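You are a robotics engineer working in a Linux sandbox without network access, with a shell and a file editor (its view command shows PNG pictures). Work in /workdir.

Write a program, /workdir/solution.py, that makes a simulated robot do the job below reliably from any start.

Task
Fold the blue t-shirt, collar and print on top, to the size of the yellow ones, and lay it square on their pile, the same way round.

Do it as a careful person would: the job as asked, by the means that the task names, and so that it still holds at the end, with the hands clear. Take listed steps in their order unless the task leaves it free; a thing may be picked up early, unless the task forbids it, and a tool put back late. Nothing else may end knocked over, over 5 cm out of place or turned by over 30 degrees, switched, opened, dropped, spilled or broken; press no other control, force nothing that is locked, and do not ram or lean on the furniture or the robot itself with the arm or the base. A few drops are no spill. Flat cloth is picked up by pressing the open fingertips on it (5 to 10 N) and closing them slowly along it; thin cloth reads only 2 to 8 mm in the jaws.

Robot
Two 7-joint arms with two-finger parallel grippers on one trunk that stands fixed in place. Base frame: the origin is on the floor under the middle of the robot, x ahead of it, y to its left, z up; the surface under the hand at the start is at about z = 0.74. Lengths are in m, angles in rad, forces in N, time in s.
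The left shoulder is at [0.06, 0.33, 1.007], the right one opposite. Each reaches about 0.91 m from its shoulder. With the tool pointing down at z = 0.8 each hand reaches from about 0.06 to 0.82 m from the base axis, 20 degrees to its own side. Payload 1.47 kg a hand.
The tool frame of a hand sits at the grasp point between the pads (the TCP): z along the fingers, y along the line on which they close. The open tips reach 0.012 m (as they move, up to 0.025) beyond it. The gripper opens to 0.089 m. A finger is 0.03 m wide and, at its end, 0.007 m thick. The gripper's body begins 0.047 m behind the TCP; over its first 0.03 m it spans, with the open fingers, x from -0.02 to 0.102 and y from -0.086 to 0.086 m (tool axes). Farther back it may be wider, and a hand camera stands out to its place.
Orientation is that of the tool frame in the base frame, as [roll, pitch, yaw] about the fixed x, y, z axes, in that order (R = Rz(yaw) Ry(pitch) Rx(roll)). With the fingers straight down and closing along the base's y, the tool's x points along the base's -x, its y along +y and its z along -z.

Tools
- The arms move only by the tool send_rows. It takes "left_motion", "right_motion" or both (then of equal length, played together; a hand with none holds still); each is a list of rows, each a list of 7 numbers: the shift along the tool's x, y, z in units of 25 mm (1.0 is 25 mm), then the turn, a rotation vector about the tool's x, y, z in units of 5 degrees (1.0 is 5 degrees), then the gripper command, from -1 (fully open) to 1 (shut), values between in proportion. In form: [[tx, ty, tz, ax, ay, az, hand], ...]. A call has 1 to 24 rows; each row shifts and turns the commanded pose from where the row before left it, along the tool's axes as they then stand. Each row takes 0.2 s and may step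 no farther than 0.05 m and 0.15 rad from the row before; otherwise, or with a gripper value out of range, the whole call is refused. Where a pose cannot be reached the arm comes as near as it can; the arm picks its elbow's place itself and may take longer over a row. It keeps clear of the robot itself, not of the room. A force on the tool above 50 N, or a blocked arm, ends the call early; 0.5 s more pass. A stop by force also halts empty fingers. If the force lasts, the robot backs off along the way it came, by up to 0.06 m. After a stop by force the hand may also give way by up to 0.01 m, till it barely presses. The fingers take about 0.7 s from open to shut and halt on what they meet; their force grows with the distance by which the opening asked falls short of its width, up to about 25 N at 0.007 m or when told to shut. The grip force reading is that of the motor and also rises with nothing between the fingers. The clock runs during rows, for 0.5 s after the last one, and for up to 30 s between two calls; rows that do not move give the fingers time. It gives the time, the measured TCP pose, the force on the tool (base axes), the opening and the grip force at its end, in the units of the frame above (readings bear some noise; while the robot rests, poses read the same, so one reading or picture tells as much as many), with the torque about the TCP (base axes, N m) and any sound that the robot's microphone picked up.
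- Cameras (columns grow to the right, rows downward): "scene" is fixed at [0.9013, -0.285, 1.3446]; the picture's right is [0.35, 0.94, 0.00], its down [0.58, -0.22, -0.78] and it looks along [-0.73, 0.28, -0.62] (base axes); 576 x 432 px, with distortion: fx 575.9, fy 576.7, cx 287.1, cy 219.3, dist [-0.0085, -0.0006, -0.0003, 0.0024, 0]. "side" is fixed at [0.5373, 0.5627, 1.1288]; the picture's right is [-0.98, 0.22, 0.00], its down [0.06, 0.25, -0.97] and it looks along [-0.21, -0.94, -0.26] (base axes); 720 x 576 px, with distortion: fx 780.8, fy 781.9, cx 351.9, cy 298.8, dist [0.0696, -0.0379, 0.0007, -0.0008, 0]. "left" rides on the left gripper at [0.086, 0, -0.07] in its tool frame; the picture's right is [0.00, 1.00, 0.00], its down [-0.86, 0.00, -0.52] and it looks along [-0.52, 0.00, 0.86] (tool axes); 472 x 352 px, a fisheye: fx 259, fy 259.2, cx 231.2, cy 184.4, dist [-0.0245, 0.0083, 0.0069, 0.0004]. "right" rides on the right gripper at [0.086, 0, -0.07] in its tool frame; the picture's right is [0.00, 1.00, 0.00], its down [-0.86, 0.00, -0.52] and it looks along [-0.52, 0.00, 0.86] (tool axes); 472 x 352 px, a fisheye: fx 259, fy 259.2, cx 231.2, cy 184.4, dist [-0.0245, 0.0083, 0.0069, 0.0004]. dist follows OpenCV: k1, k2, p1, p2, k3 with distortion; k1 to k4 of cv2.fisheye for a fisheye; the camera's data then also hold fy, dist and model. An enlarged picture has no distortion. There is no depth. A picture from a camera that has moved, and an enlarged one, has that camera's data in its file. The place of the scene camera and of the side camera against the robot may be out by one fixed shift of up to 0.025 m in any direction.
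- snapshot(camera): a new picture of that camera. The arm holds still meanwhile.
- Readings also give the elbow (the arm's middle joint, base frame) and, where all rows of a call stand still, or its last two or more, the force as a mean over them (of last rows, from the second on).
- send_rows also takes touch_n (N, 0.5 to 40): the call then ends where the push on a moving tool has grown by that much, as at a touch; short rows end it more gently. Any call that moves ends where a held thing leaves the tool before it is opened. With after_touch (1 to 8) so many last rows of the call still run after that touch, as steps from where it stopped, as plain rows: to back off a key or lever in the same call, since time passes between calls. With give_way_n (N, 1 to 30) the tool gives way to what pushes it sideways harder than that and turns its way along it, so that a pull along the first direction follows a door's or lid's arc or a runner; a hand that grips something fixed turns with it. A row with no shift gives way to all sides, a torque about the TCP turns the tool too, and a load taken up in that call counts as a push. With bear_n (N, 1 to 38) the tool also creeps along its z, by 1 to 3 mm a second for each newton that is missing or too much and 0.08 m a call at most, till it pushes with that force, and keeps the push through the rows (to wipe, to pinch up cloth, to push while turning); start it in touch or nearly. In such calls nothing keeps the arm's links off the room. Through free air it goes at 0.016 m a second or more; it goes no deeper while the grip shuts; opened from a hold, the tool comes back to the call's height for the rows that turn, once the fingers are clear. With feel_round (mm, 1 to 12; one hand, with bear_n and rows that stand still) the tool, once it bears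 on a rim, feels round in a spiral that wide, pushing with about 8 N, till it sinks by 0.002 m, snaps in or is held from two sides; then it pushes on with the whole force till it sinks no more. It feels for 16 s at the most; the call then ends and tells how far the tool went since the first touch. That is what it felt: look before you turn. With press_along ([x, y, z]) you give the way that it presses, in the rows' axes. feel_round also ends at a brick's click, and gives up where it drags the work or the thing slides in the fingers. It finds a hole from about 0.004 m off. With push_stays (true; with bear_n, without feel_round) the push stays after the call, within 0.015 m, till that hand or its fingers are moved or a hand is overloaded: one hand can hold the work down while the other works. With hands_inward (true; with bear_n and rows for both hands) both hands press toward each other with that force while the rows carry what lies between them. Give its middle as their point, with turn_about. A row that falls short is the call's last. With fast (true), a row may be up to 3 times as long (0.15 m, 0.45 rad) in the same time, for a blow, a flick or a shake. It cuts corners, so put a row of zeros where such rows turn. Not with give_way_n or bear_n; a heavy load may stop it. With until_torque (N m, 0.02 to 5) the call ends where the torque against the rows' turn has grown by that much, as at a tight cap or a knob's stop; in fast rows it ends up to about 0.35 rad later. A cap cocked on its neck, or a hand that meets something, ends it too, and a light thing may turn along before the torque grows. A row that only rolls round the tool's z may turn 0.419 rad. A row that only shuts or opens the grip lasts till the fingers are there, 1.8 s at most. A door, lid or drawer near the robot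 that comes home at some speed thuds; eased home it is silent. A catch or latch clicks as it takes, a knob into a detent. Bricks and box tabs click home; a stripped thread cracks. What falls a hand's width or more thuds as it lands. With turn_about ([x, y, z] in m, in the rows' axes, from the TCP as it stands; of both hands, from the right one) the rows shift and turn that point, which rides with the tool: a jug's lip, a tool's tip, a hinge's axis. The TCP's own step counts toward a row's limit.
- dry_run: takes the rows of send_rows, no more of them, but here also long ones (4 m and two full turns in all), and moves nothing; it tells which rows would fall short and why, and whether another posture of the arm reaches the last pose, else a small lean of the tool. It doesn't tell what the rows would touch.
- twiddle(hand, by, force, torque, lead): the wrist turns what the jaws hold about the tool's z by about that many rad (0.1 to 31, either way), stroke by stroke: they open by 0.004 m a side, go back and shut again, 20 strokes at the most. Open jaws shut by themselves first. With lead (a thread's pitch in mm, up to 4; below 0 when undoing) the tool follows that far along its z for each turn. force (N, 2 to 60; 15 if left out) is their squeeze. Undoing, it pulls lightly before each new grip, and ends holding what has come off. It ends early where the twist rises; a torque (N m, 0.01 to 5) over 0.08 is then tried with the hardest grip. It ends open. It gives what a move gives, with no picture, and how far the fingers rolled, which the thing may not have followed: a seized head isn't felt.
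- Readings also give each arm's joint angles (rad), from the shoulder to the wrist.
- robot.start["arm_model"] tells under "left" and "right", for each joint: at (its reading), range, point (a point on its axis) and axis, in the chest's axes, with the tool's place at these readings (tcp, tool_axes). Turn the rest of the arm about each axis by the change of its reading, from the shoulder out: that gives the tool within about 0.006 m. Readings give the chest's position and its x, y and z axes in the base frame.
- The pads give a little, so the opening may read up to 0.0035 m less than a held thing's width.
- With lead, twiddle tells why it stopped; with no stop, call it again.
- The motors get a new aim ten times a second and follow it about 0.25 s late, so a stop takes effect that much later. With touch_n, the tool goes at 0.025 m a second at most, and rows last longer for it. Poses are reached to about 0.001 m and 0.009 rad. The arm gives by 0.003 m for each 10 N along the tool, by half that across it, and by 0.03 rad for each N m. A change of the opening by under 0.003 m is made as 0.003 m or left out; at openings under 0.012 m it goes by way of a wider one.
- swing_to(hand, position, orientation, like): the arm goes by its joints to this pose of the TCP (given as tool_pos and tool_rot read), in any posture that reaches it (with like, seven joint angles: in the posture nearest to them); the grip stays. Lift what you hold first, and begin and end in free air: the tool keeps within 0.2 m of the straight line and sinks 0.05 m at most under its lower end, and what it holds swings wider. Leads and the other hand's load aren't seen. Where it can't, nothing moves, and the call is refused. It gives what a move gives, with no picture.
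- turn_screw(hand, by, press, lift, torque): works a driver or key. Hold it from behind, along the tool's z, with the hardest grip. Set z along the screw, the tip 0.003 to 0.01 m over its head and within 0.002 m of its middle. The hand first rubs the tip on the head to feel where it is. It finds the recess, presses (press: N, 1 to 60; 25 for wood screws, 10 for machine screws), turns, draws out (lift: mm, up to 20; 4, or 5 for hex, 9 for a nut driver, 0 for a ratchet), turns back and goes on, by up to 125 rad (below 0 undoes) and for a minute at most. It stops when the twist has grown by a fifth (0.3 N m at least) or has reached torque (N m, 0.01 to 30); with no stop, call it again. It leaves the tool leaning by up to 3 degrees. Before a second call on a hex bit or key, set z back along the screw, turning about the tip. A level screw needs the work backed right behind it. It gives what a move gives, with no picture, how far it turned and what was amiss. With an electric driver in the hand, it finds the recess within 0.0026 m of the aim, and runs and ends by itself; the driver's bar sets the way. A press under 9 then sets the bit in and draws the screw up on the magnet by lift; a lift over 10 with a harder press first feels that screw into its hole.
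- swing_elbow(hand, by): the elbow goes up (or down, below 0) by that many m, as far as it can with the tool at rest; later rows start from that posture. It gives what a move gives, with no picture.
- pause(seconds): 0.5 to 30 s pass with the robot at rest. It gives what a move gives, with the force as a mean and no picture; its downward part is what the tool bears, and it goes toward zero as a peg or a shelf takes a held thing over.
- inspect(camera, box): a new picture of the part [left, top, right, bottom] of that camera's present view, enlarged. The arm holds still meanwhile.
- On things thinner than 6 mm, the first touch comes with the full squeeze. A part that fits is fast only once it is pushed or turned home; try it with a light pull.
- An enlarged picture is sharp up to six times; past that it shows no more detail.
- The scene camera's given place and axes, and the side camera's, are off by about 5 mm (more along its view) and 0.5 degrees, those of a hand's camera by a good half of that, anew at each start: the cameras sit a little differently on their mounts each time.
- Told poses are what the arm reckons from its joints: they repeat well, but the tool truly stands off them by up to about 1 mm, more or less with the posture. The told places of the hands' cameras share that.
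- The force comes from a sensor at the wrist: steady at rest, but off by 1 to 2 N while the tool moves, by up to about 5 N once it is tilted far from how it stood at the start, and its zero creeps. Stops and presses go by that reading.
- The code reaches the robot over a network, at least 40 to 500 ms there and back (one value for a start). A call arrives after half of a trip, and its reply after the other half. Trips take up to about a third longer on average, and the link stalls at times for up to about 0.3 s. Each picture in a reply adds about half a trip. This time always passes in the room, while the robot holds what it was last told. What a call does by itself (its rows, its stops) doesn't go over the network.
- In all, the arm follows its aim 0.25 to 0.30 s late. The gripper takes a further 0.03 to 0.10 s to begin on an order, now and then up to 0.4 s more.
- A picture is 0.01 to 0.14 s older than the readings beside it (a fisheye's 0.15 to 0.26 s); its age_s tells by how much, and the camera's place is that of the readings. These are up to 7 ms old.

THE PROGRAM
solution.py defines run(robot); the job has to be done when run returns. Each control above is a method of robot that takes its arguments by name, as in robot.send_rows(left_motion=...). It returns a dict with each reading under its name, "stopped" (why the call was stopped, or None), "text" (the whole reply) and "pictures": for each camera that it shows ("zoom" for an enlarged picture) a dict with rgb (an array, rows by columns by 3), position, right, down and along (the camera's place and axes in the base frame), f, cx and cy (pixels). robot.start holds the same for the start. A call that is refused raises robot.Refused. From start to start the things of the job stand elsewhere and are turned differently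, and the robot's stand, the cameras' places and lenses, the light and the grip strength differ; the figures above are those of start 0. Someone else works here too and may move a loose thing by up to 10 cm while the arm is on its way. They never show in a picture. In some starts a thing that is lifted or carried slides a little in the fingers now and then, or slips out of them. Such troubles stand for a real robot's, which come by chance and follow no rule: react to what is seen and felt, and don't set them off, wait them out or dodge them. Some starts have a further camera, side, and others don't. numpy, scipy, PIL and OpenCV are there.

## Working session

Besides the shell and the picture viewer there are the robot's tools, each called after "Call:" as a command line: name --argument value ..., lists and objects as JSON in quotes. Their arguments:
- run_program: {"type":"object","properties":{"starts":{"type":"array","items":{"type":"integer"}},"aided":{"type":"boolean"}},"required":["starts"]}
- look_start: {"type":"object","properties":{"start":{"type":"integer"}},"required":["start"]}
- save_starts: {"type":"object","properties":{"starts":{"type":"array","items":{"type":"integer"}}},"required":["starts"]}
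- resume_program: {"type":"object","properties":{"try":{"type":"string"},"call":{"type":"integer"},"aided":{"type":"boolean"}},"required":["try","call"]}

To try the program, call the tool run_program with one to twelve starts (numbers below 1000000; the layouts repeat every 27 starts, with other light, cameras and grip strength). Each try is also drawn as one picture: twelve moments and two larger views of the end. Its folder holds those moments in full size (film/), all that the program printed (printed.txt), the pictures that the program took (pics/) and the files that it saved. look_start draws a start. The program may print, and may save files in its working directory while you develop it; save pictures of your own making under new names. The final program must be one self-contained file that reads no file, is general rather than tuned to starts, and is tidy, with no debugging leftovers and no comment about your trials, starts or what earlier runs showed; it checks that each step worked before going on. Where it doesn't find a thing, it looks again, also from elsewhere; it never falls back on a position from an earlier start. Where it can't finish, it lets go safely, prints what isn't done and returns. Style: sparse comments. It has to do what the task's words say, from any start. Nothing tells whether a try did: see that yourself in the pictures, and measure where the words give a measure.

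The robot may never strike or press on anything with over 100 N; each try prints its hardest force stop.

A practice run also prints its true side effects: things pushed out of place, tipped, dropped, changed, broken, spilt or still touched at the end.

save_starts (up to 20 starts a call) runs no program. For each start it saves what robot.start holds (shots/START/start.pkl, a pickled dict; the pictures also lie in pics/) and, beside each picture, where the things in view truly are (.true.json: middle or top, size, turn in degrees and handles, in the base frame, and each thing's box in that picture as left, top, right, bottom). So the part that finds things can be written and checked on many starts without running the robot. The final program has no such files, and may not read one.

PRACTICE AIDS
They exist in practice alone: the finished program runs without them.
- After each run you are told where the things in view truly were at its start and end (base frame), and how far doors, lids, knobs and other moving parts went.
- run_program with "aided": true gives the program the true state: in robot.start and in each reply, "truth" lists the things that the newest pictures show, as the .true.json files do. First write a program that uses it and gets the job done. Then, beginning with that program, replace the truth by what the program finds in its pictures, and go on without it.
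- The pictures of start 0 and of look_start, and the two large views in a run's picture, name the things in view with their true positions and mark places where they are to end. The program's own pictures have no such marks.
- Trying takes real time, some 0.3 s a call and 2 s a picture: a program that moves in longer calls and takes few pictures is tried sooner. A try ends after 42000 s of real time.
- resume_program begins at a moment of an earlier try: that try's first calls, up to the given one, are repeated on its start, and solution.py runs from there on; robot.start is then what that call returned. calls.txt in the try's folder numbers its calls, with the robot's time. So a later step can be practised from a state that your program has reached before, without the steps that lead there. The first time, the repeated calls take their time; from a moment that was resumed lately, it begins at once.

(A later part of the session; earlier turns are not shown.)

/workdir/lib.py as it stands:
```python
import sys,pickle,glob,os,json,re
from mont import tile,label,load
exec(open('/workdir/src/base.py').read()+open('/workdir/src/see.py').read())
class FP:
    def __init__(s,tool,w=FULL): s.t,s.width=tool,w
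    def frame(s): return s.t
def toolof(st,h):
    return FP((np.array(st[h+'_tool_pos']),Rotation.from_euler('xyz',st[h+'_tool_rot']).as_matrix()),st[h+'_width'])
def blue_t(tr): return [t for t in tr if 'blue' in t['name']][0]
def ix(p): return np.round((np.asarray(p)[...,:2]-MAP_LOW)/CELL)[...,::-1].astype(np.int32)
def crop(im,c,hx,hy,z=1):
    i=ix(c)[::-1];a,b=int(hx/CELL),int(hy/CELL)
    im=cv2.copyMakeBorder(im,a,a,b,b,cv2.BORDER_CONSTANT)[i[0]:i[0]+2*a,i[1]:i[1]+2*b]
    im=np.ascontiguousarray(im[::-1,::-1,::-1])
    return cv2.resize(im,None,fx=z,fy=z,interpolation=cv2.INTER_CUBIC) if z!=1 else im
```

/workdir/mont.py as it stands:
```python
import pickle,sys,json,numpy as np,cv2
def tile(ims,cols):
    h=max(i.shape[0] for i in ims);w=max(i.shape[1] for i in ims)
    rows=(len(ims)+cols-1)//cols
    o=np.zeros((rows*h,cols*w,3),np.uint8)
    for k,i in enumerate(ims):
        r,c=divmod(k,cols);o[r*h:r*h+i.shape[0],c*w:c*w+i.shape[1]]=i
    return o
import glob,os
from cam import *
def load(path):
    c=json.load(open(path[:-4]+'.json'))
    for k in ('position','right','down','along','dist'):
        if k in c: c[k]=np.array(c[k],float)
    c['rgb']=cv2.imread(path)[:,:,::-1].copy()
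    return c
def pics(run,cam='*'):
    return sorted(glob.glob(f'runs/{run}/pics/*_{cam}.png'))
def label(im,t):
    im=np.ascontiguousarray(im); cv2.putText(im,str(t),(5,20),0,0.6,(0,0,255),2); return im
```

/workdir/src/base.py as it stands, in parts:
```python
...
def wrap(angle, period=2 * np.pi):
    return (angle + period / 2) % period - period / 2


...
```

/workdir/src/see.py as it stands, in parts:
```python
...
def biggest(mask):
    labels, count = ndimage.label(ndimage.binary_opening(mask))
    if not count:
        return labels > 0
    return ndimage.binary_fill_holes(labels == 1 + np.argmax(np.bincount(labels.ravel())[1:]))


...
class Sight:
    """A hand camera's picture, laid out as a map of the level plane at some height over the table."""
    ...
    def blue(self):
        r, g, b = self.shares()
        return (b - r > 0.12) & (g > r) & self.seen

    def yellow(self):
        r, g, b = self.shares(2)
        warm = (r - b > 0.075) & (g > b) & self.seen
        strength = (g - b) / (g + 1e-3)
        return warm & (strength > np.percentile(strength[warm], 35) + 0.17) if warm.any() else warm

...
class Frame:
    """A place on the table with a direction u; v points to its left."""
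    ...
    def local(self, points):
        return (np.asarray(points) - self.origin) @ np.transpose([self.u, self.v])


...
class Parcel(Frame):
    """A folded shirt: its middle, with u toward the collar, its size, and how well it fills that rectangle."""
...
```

View /workdir/v/a.png

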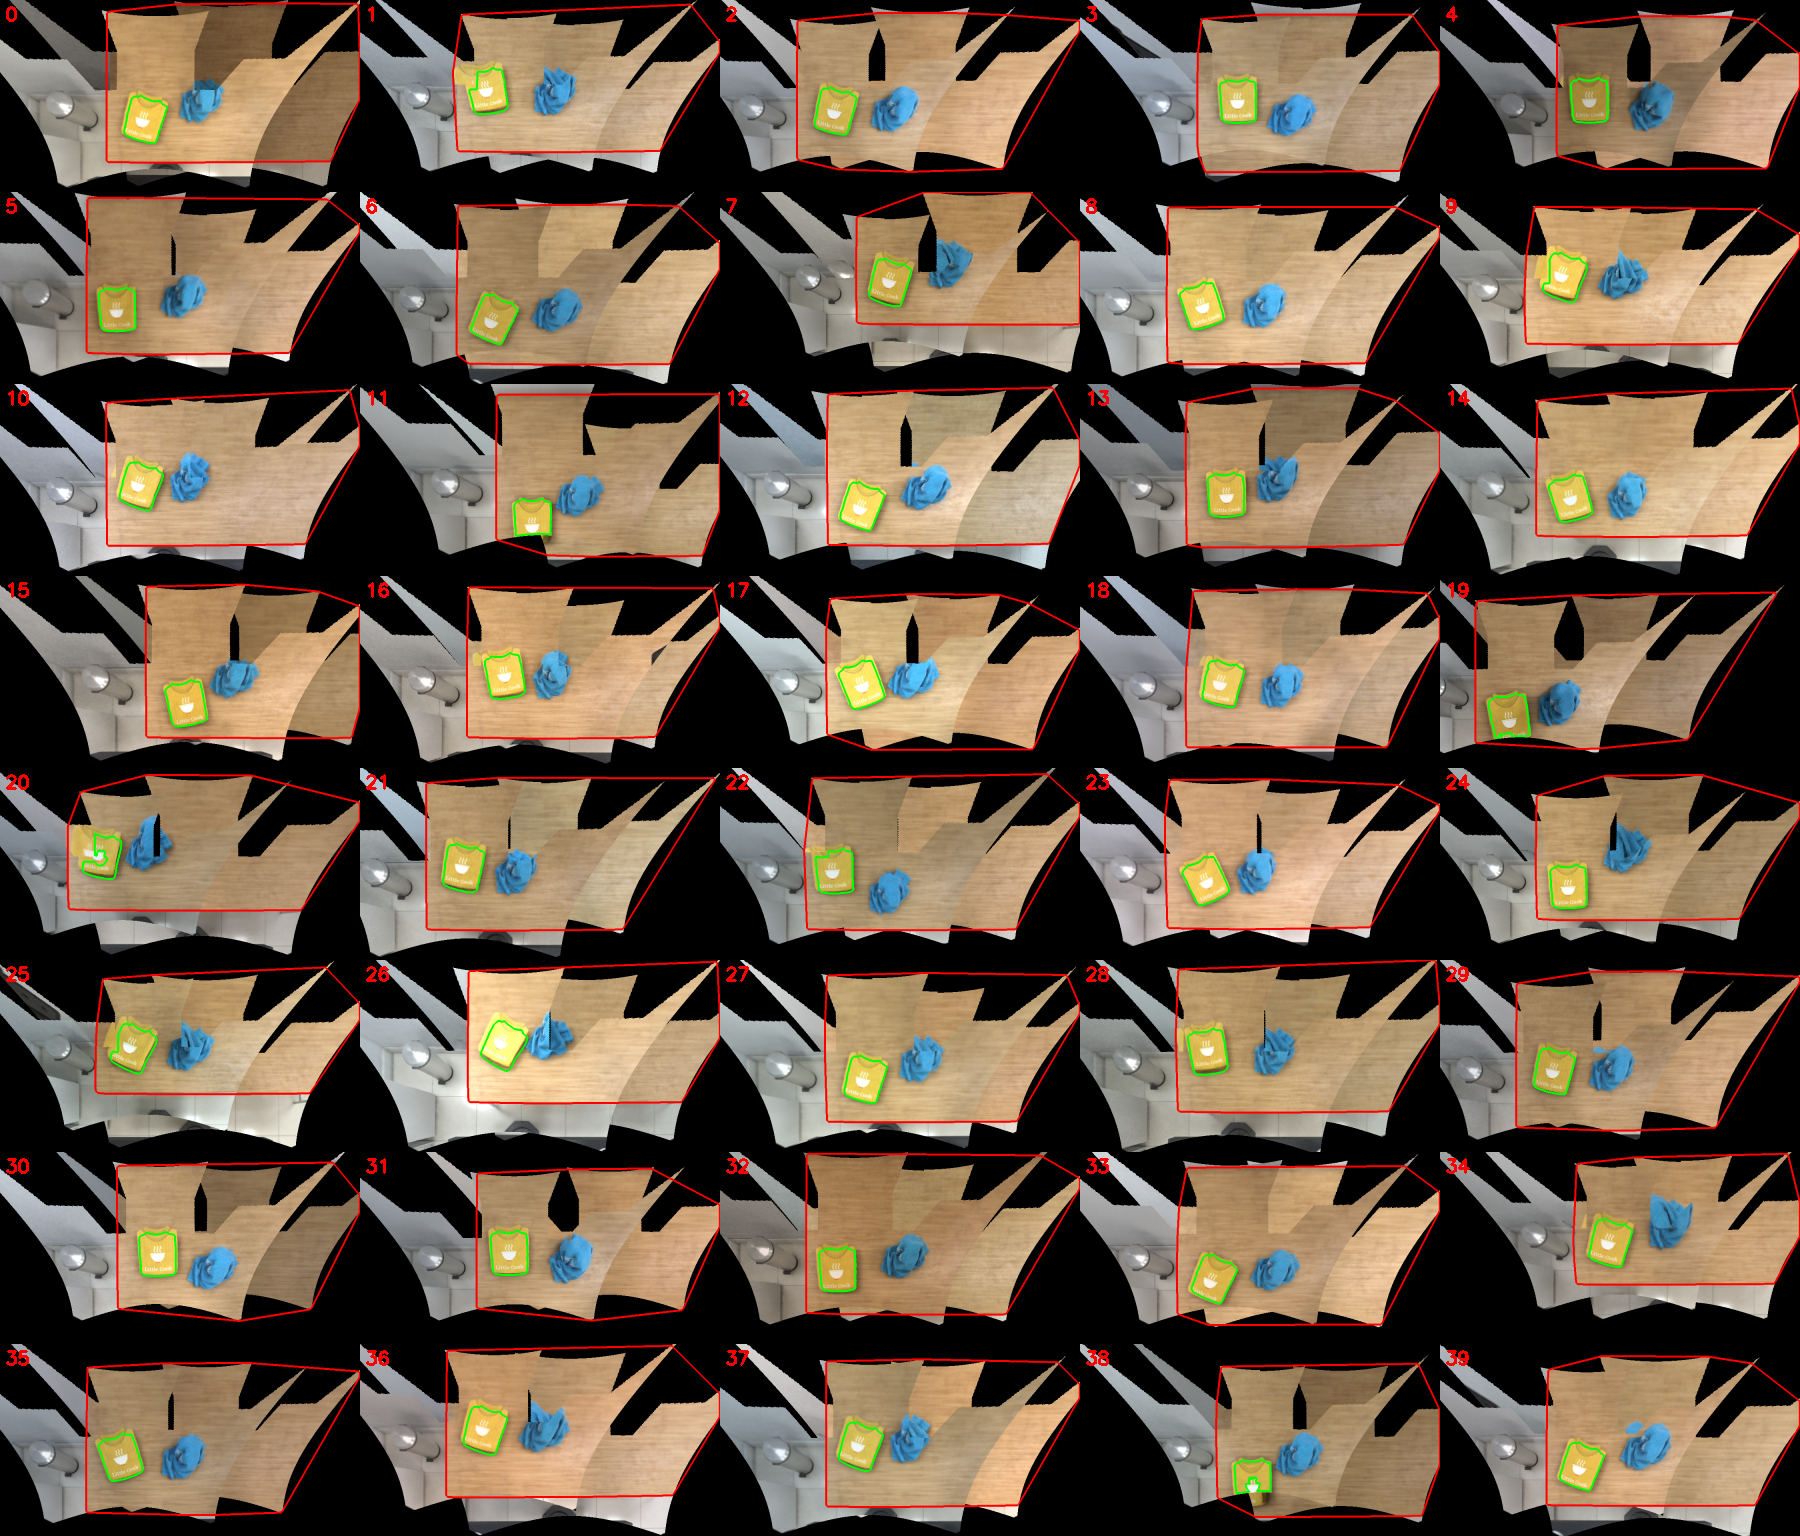

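```bash
cd /workdir; cat > /tmp/p.py <<'E'
import sys; sys.path.insert(0,'/workdir')
from lib import *
for s in (0,6,12,14,5,8,1,2,21,22,13,24):
    o='%2d'%s
    for tag,h in (('5half',0.012),('6pile',0.054)):
        d=pickle.load(open(f'runs/008_start{s}/sv_{tag}.pkl','rb'));t=blue_t(d['truth'])
        S=Sight(d['cams'][0],FP(d['tool']),h);m=biggest(S.blue());P=Parcel(S,m)
        o+=' | %s size %s fill %.2f print %d at %s neck %s'%(tag,np.round(P.size,3),P.fill,len(P.print),np.round(P.local(P.print.mean(0))*1000),np.round(P.local(t['neck'][:2])*1000))
    y=[t for t in d['truth'] if 'yellow' in t['name']]
    if y:
        y=max(y,key=lambda t:t['centre'][2]);Y=Frame(y['centre'][:2],np.radians(y['yaw']+90))
        o+=' off %s %.0f'%(np.round(Y.local(P.origin)*1000),np.degrees(wrap(P.angle-Y.angle)))
    print(o)
E
python3 /tmp/p.py
```

```text
 0 | 5half size [0.205 0.199] fill 0.87 print 653 at [-30.   7.] neck [99. -5.] | 6pile size [0.214 0.205] fill 0.86 print 767 at [-37.  -4.] neck [99. -8.] off [10.  2.] -2
 6 | 5half size [0.214 0.207] fill 0.91 print 880 at [-46.  -2.] neck [104. -11.] | 6pile size [0.213 0.213] fill 0.89 print 716 at [-41.  -2.] neck [ 98. -14.] off [-18.   2.] 2
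12 | 5half size [0.219 0.203] fill 0.92 print 736 at [-41.   6.] neck [103.   2.] | 6pile size [0.211 0.218] fill 0.89 print 859 at [-47.   7.] neck [98. -1.] off [-15.   8.] 1
14 | 5half size [0.217 0.189] fill 0.89 print 689 at [-40.   1.] neck [ 47. -17.] | 6pile size [0.219 0.192] fill 0.89 print 671 at [-56.  -8.] neck [83. -8.] off [-13.  -6.] -4
 5 | 5half size [0.213 0.202] fill 0.91 print 704 at [-39.   5.] neck [101.  -9.] | 6pile size [0.212 0.195] fill 0.79 print 343 at [-54.  -9.] neck [ 82. -48.] off [-5. -6.] -4
 8 | 5half size [0.214 0.192] fill 0.89 print 913 at [-47.   9.] neck [95. -0.] | 6pile size [0.207 0.19 ] fill 0.86 print 798 at [-44.  10.] neck [91. -8.] off [-14.   5.] -2
 1 | 5half size [0.213 0.199] fill 0.89 print 735 at [-43.   4.] neck [100.  -2.] | 6pile size [0.226 0.192] fill 0.86 print 580 at [-56.   0.] neck [ 89. -13.] off [17.  6.] 3
 2 | 5half size [0.211 0.201] fill 0.91 print 1018 at [-44.   6.] neck [101.  -6.] | 6pile size [0.209 0.192] fill 0.84 print 663 at [-47.  -8.] neck [99. -5.] off [1. 7.] -2
21 | 5half size [0.218 0.207] fill 0.91 print 765 at [-47.  12.] neck [97.  5.] | 6pile size [0.225 0.197] fill 0.83 print 670 at [-58.  13.] neck [85. -7.] off [12.  2.] 1
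22 | 5half size [0.214 0.188] fill 0.94 print 914 at [-48.  -0.] neck [101.  -1.] | 6pile size [0.212 0.192] fill 0.86 print 636 at [-43.  -0.] neck [101.  -9.] off [-19.  -3.] -4
13 | 5half size [0.206 0.199] fill 0.92 print 832 at [-35.  11.] neck [43.  2.] | 6pile size [0.187 0.161] fill 0.76 print 235 at [-41.   5.] neck [-88. -88.] off [ 111. -437.] 67Traceback (most recent call last):
  File "/tmp/p.py", line 6, in <module>
    d=pickle.load(open(f'runs/008_start{s}/sv_{tag}.pkl','rb'));t=blue_t(d['truth'])
                  ~~~~^^^^^^^^^^^^^^^^^^^^^^^^^^^^^^^^^^^^^^^^
FileNotFoundError: [Errno 2] No such file or directory: 'runs/008_start24/sv_6pile.pkl'
```

```bash
cd /workdir; cat > /tmp/p.py <<'E'
import sys; sys.path.insert(0,'/workdir')
from lib import *
def prof(P):
    l=P.local(P.points)
    return ' '.join('%3.0f/%4.0f'%(1000*l[abs(l[:,0]-k)<.003,1].max(),1000*l[abs(l[:,0]-k)<.003,1].min()) for k in (-0.085,-0.04,0,0.04,0.07))
for s in (0,6,12,14,8,1,22):
    o='%2d'%s
    for tag,h in (('5half',0.016),('6pile',0.058)):
        d=pickle.load(open(f'runs/008_start{s}/sv_{tag}.pkl','rb'));t=blue_t(d['truth'])
        S=Sight(d['cams'][0],FP(d['tool']),h);m=biggest(S.blue());P=Parcel(S,m)
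        o+=' | %s %s'%(tag,prof(P))
    print(o)
for n in (0,3,12,13):
    st=pickle.load(open(f'shots/{n}/start.pkl','rb'))
    s=Sight(st['pictures']['left'],toolof(st,'left'),0.032);print('yellow',prof(Parcel(s,biggest(s.yellow()))))
E
python3 /tmp/p.py
```

```text
 0 | 5half  94/ -78  95/ -92  94/ -95  93/ -90  97/ -84 | 6pile  87/ -85  89/ -95  93/-100 100/ -99  99/ -94
 6 | 5half  98/ -97  99/-100 100/ -97  95/ -92  96/ -94 | 6pile  93/ -92  97/ -95 102/ -99 102/-102 105/-104
12 | 5half  98/ -96  99/ -98  98/ -98  98/ -95  96/ -93 | 6pile 100/ -94 103/ -99 107/-104 104/-107 102/-104
14 | 5half  89/ -85  92/ -89  91/ -90  92/ -91  89/ -90 | 6pile  83/ -85  86/ -85  89/ -91  93/ -94  68/ -93
 8 | 5half  90/ -82  90/ -84  92/ -88  92/ -90  94/ -94 | 6pile  81/ -79  87/ -80  89/ -87  93/ -90  91/ -94
 1 | 5half  90/ -94  91/ -95  92/ -96  95/ -93  98/ -88 | 6pile  90/ -84  89/ -88  90/ -90  92/ -93  91/ -91
22 | 5half  91/ -89  92/ -88  93/ -91  92/ -90  93/ -93 | 6pile  81/ -73  88/ -84  90/ -90  93/ -91  94/ -94
yellow  84/ -85  87/ -85  91/ -88  91/ -90  92/ -91
yellow  85/ -84  87/ -85  89/ -87  90/ -89  90/ -88
yellow  83/ -86  86/ -87  89/ -89  90/ -90  91/ -90
yellow  85/ -85  88/ -88  91/ -90  89/ -91  91/ -88
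```

```bash
cd /workdir; tail -3 runs/008_start24/log.txt | cut -c1-400; grep -h "out of reach" runs/008_start*/log.txt | cut -c1-20,135-420 | head -20; cat runs/008_start0/log.txt | grep -m1 "stopped in row" | cut -c120-600; grep -h PINCH runs/008_start*/log.txt | grep -oE "gap.*" | sort -k2 -n | head -30 | tr '\n' ' '
```

```text
    raise Trouble(f'the {h} hand did not get to its place: {reply["stopped"]}')
<run_path>.Trouble: the left hand did not get to its place: None

 90 send_[17] t=175.and out of reach, approached as far as the arm can: row 13 (row 13: joint 1, 7 at its end (1 is at the shoulder); short by 0.019 m and 0.0 rad)']
103 send_[24] t=196.t hand out of reach, approached as far as the arm can: row 10 (row 10: joint 5, 7 at its end (1 is at the shoulder); short by 0.002 m and 0.07 rad)']
104 send_[21] t=197.ht hand out of reach, approached as far as the arm can: row 1 (row 1: joint 5, 7 at its end (1 is at the shoulder); short by 0.023 m and 0.052 rad)']
107 send_[24] t=197.ht hand out of reach, approached as far as the arm can: row 1 (row 1: joint 5, 7 at its end (1 is at the shoulder); short by 0.021 m and 0.105 rad)']
112 send_[19] t=206.d out of reach, approached as far as the arm can: row 19 (row 19: joint 5, 6 at its end (1 is at the shoulder); short by 0.02 m and 0.0 rad)']
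 91 send_[24] t=168.t hand out of reach, approached as far as the arm can: row 8 (row 8: joint 1 at its end (1 is at the shoulder); short by 0.01 m and 0.017 rad)']
 95 send_[24] t=171. hand out of reach, approached as far as the arm can: row 1 (row 1: joint 1 at its end (1 is at the shoulder); short by 0.01 m and 0.017 rad)']
100 send_[17] t=178.d out of reach, approached as far as the arm can: row 4 (row 4: joint 1, 6 at its end (1 is at the shoulder); short by 0.013 m and 0.122 rad)']
 0.0] ["stopped in row 8 (left hand): the force on the tool changed by as much as was asked; the commanded pose now lies on the row's line, as far along as the tool got"]
gap 0.016 gap 0.016 gap 0.017 gap 0.017 gap 0.017 gap 0.017 gap 0.017 gap 0.018 gap 0.018 gap 0.018 gap 0.018 gap 0.019 gap 0.059 gap 0.059 gap 0.060 gap 0.060 gap 0.061 gap 0.061 gap 0.061 gap 0.062 gap 0.062 gap 0.062 gap 0.063 gap 0.063 gap 0.063 gap 0.064 gap 0.064 gap 0.065 gap 0.113 gap 0.114 
```

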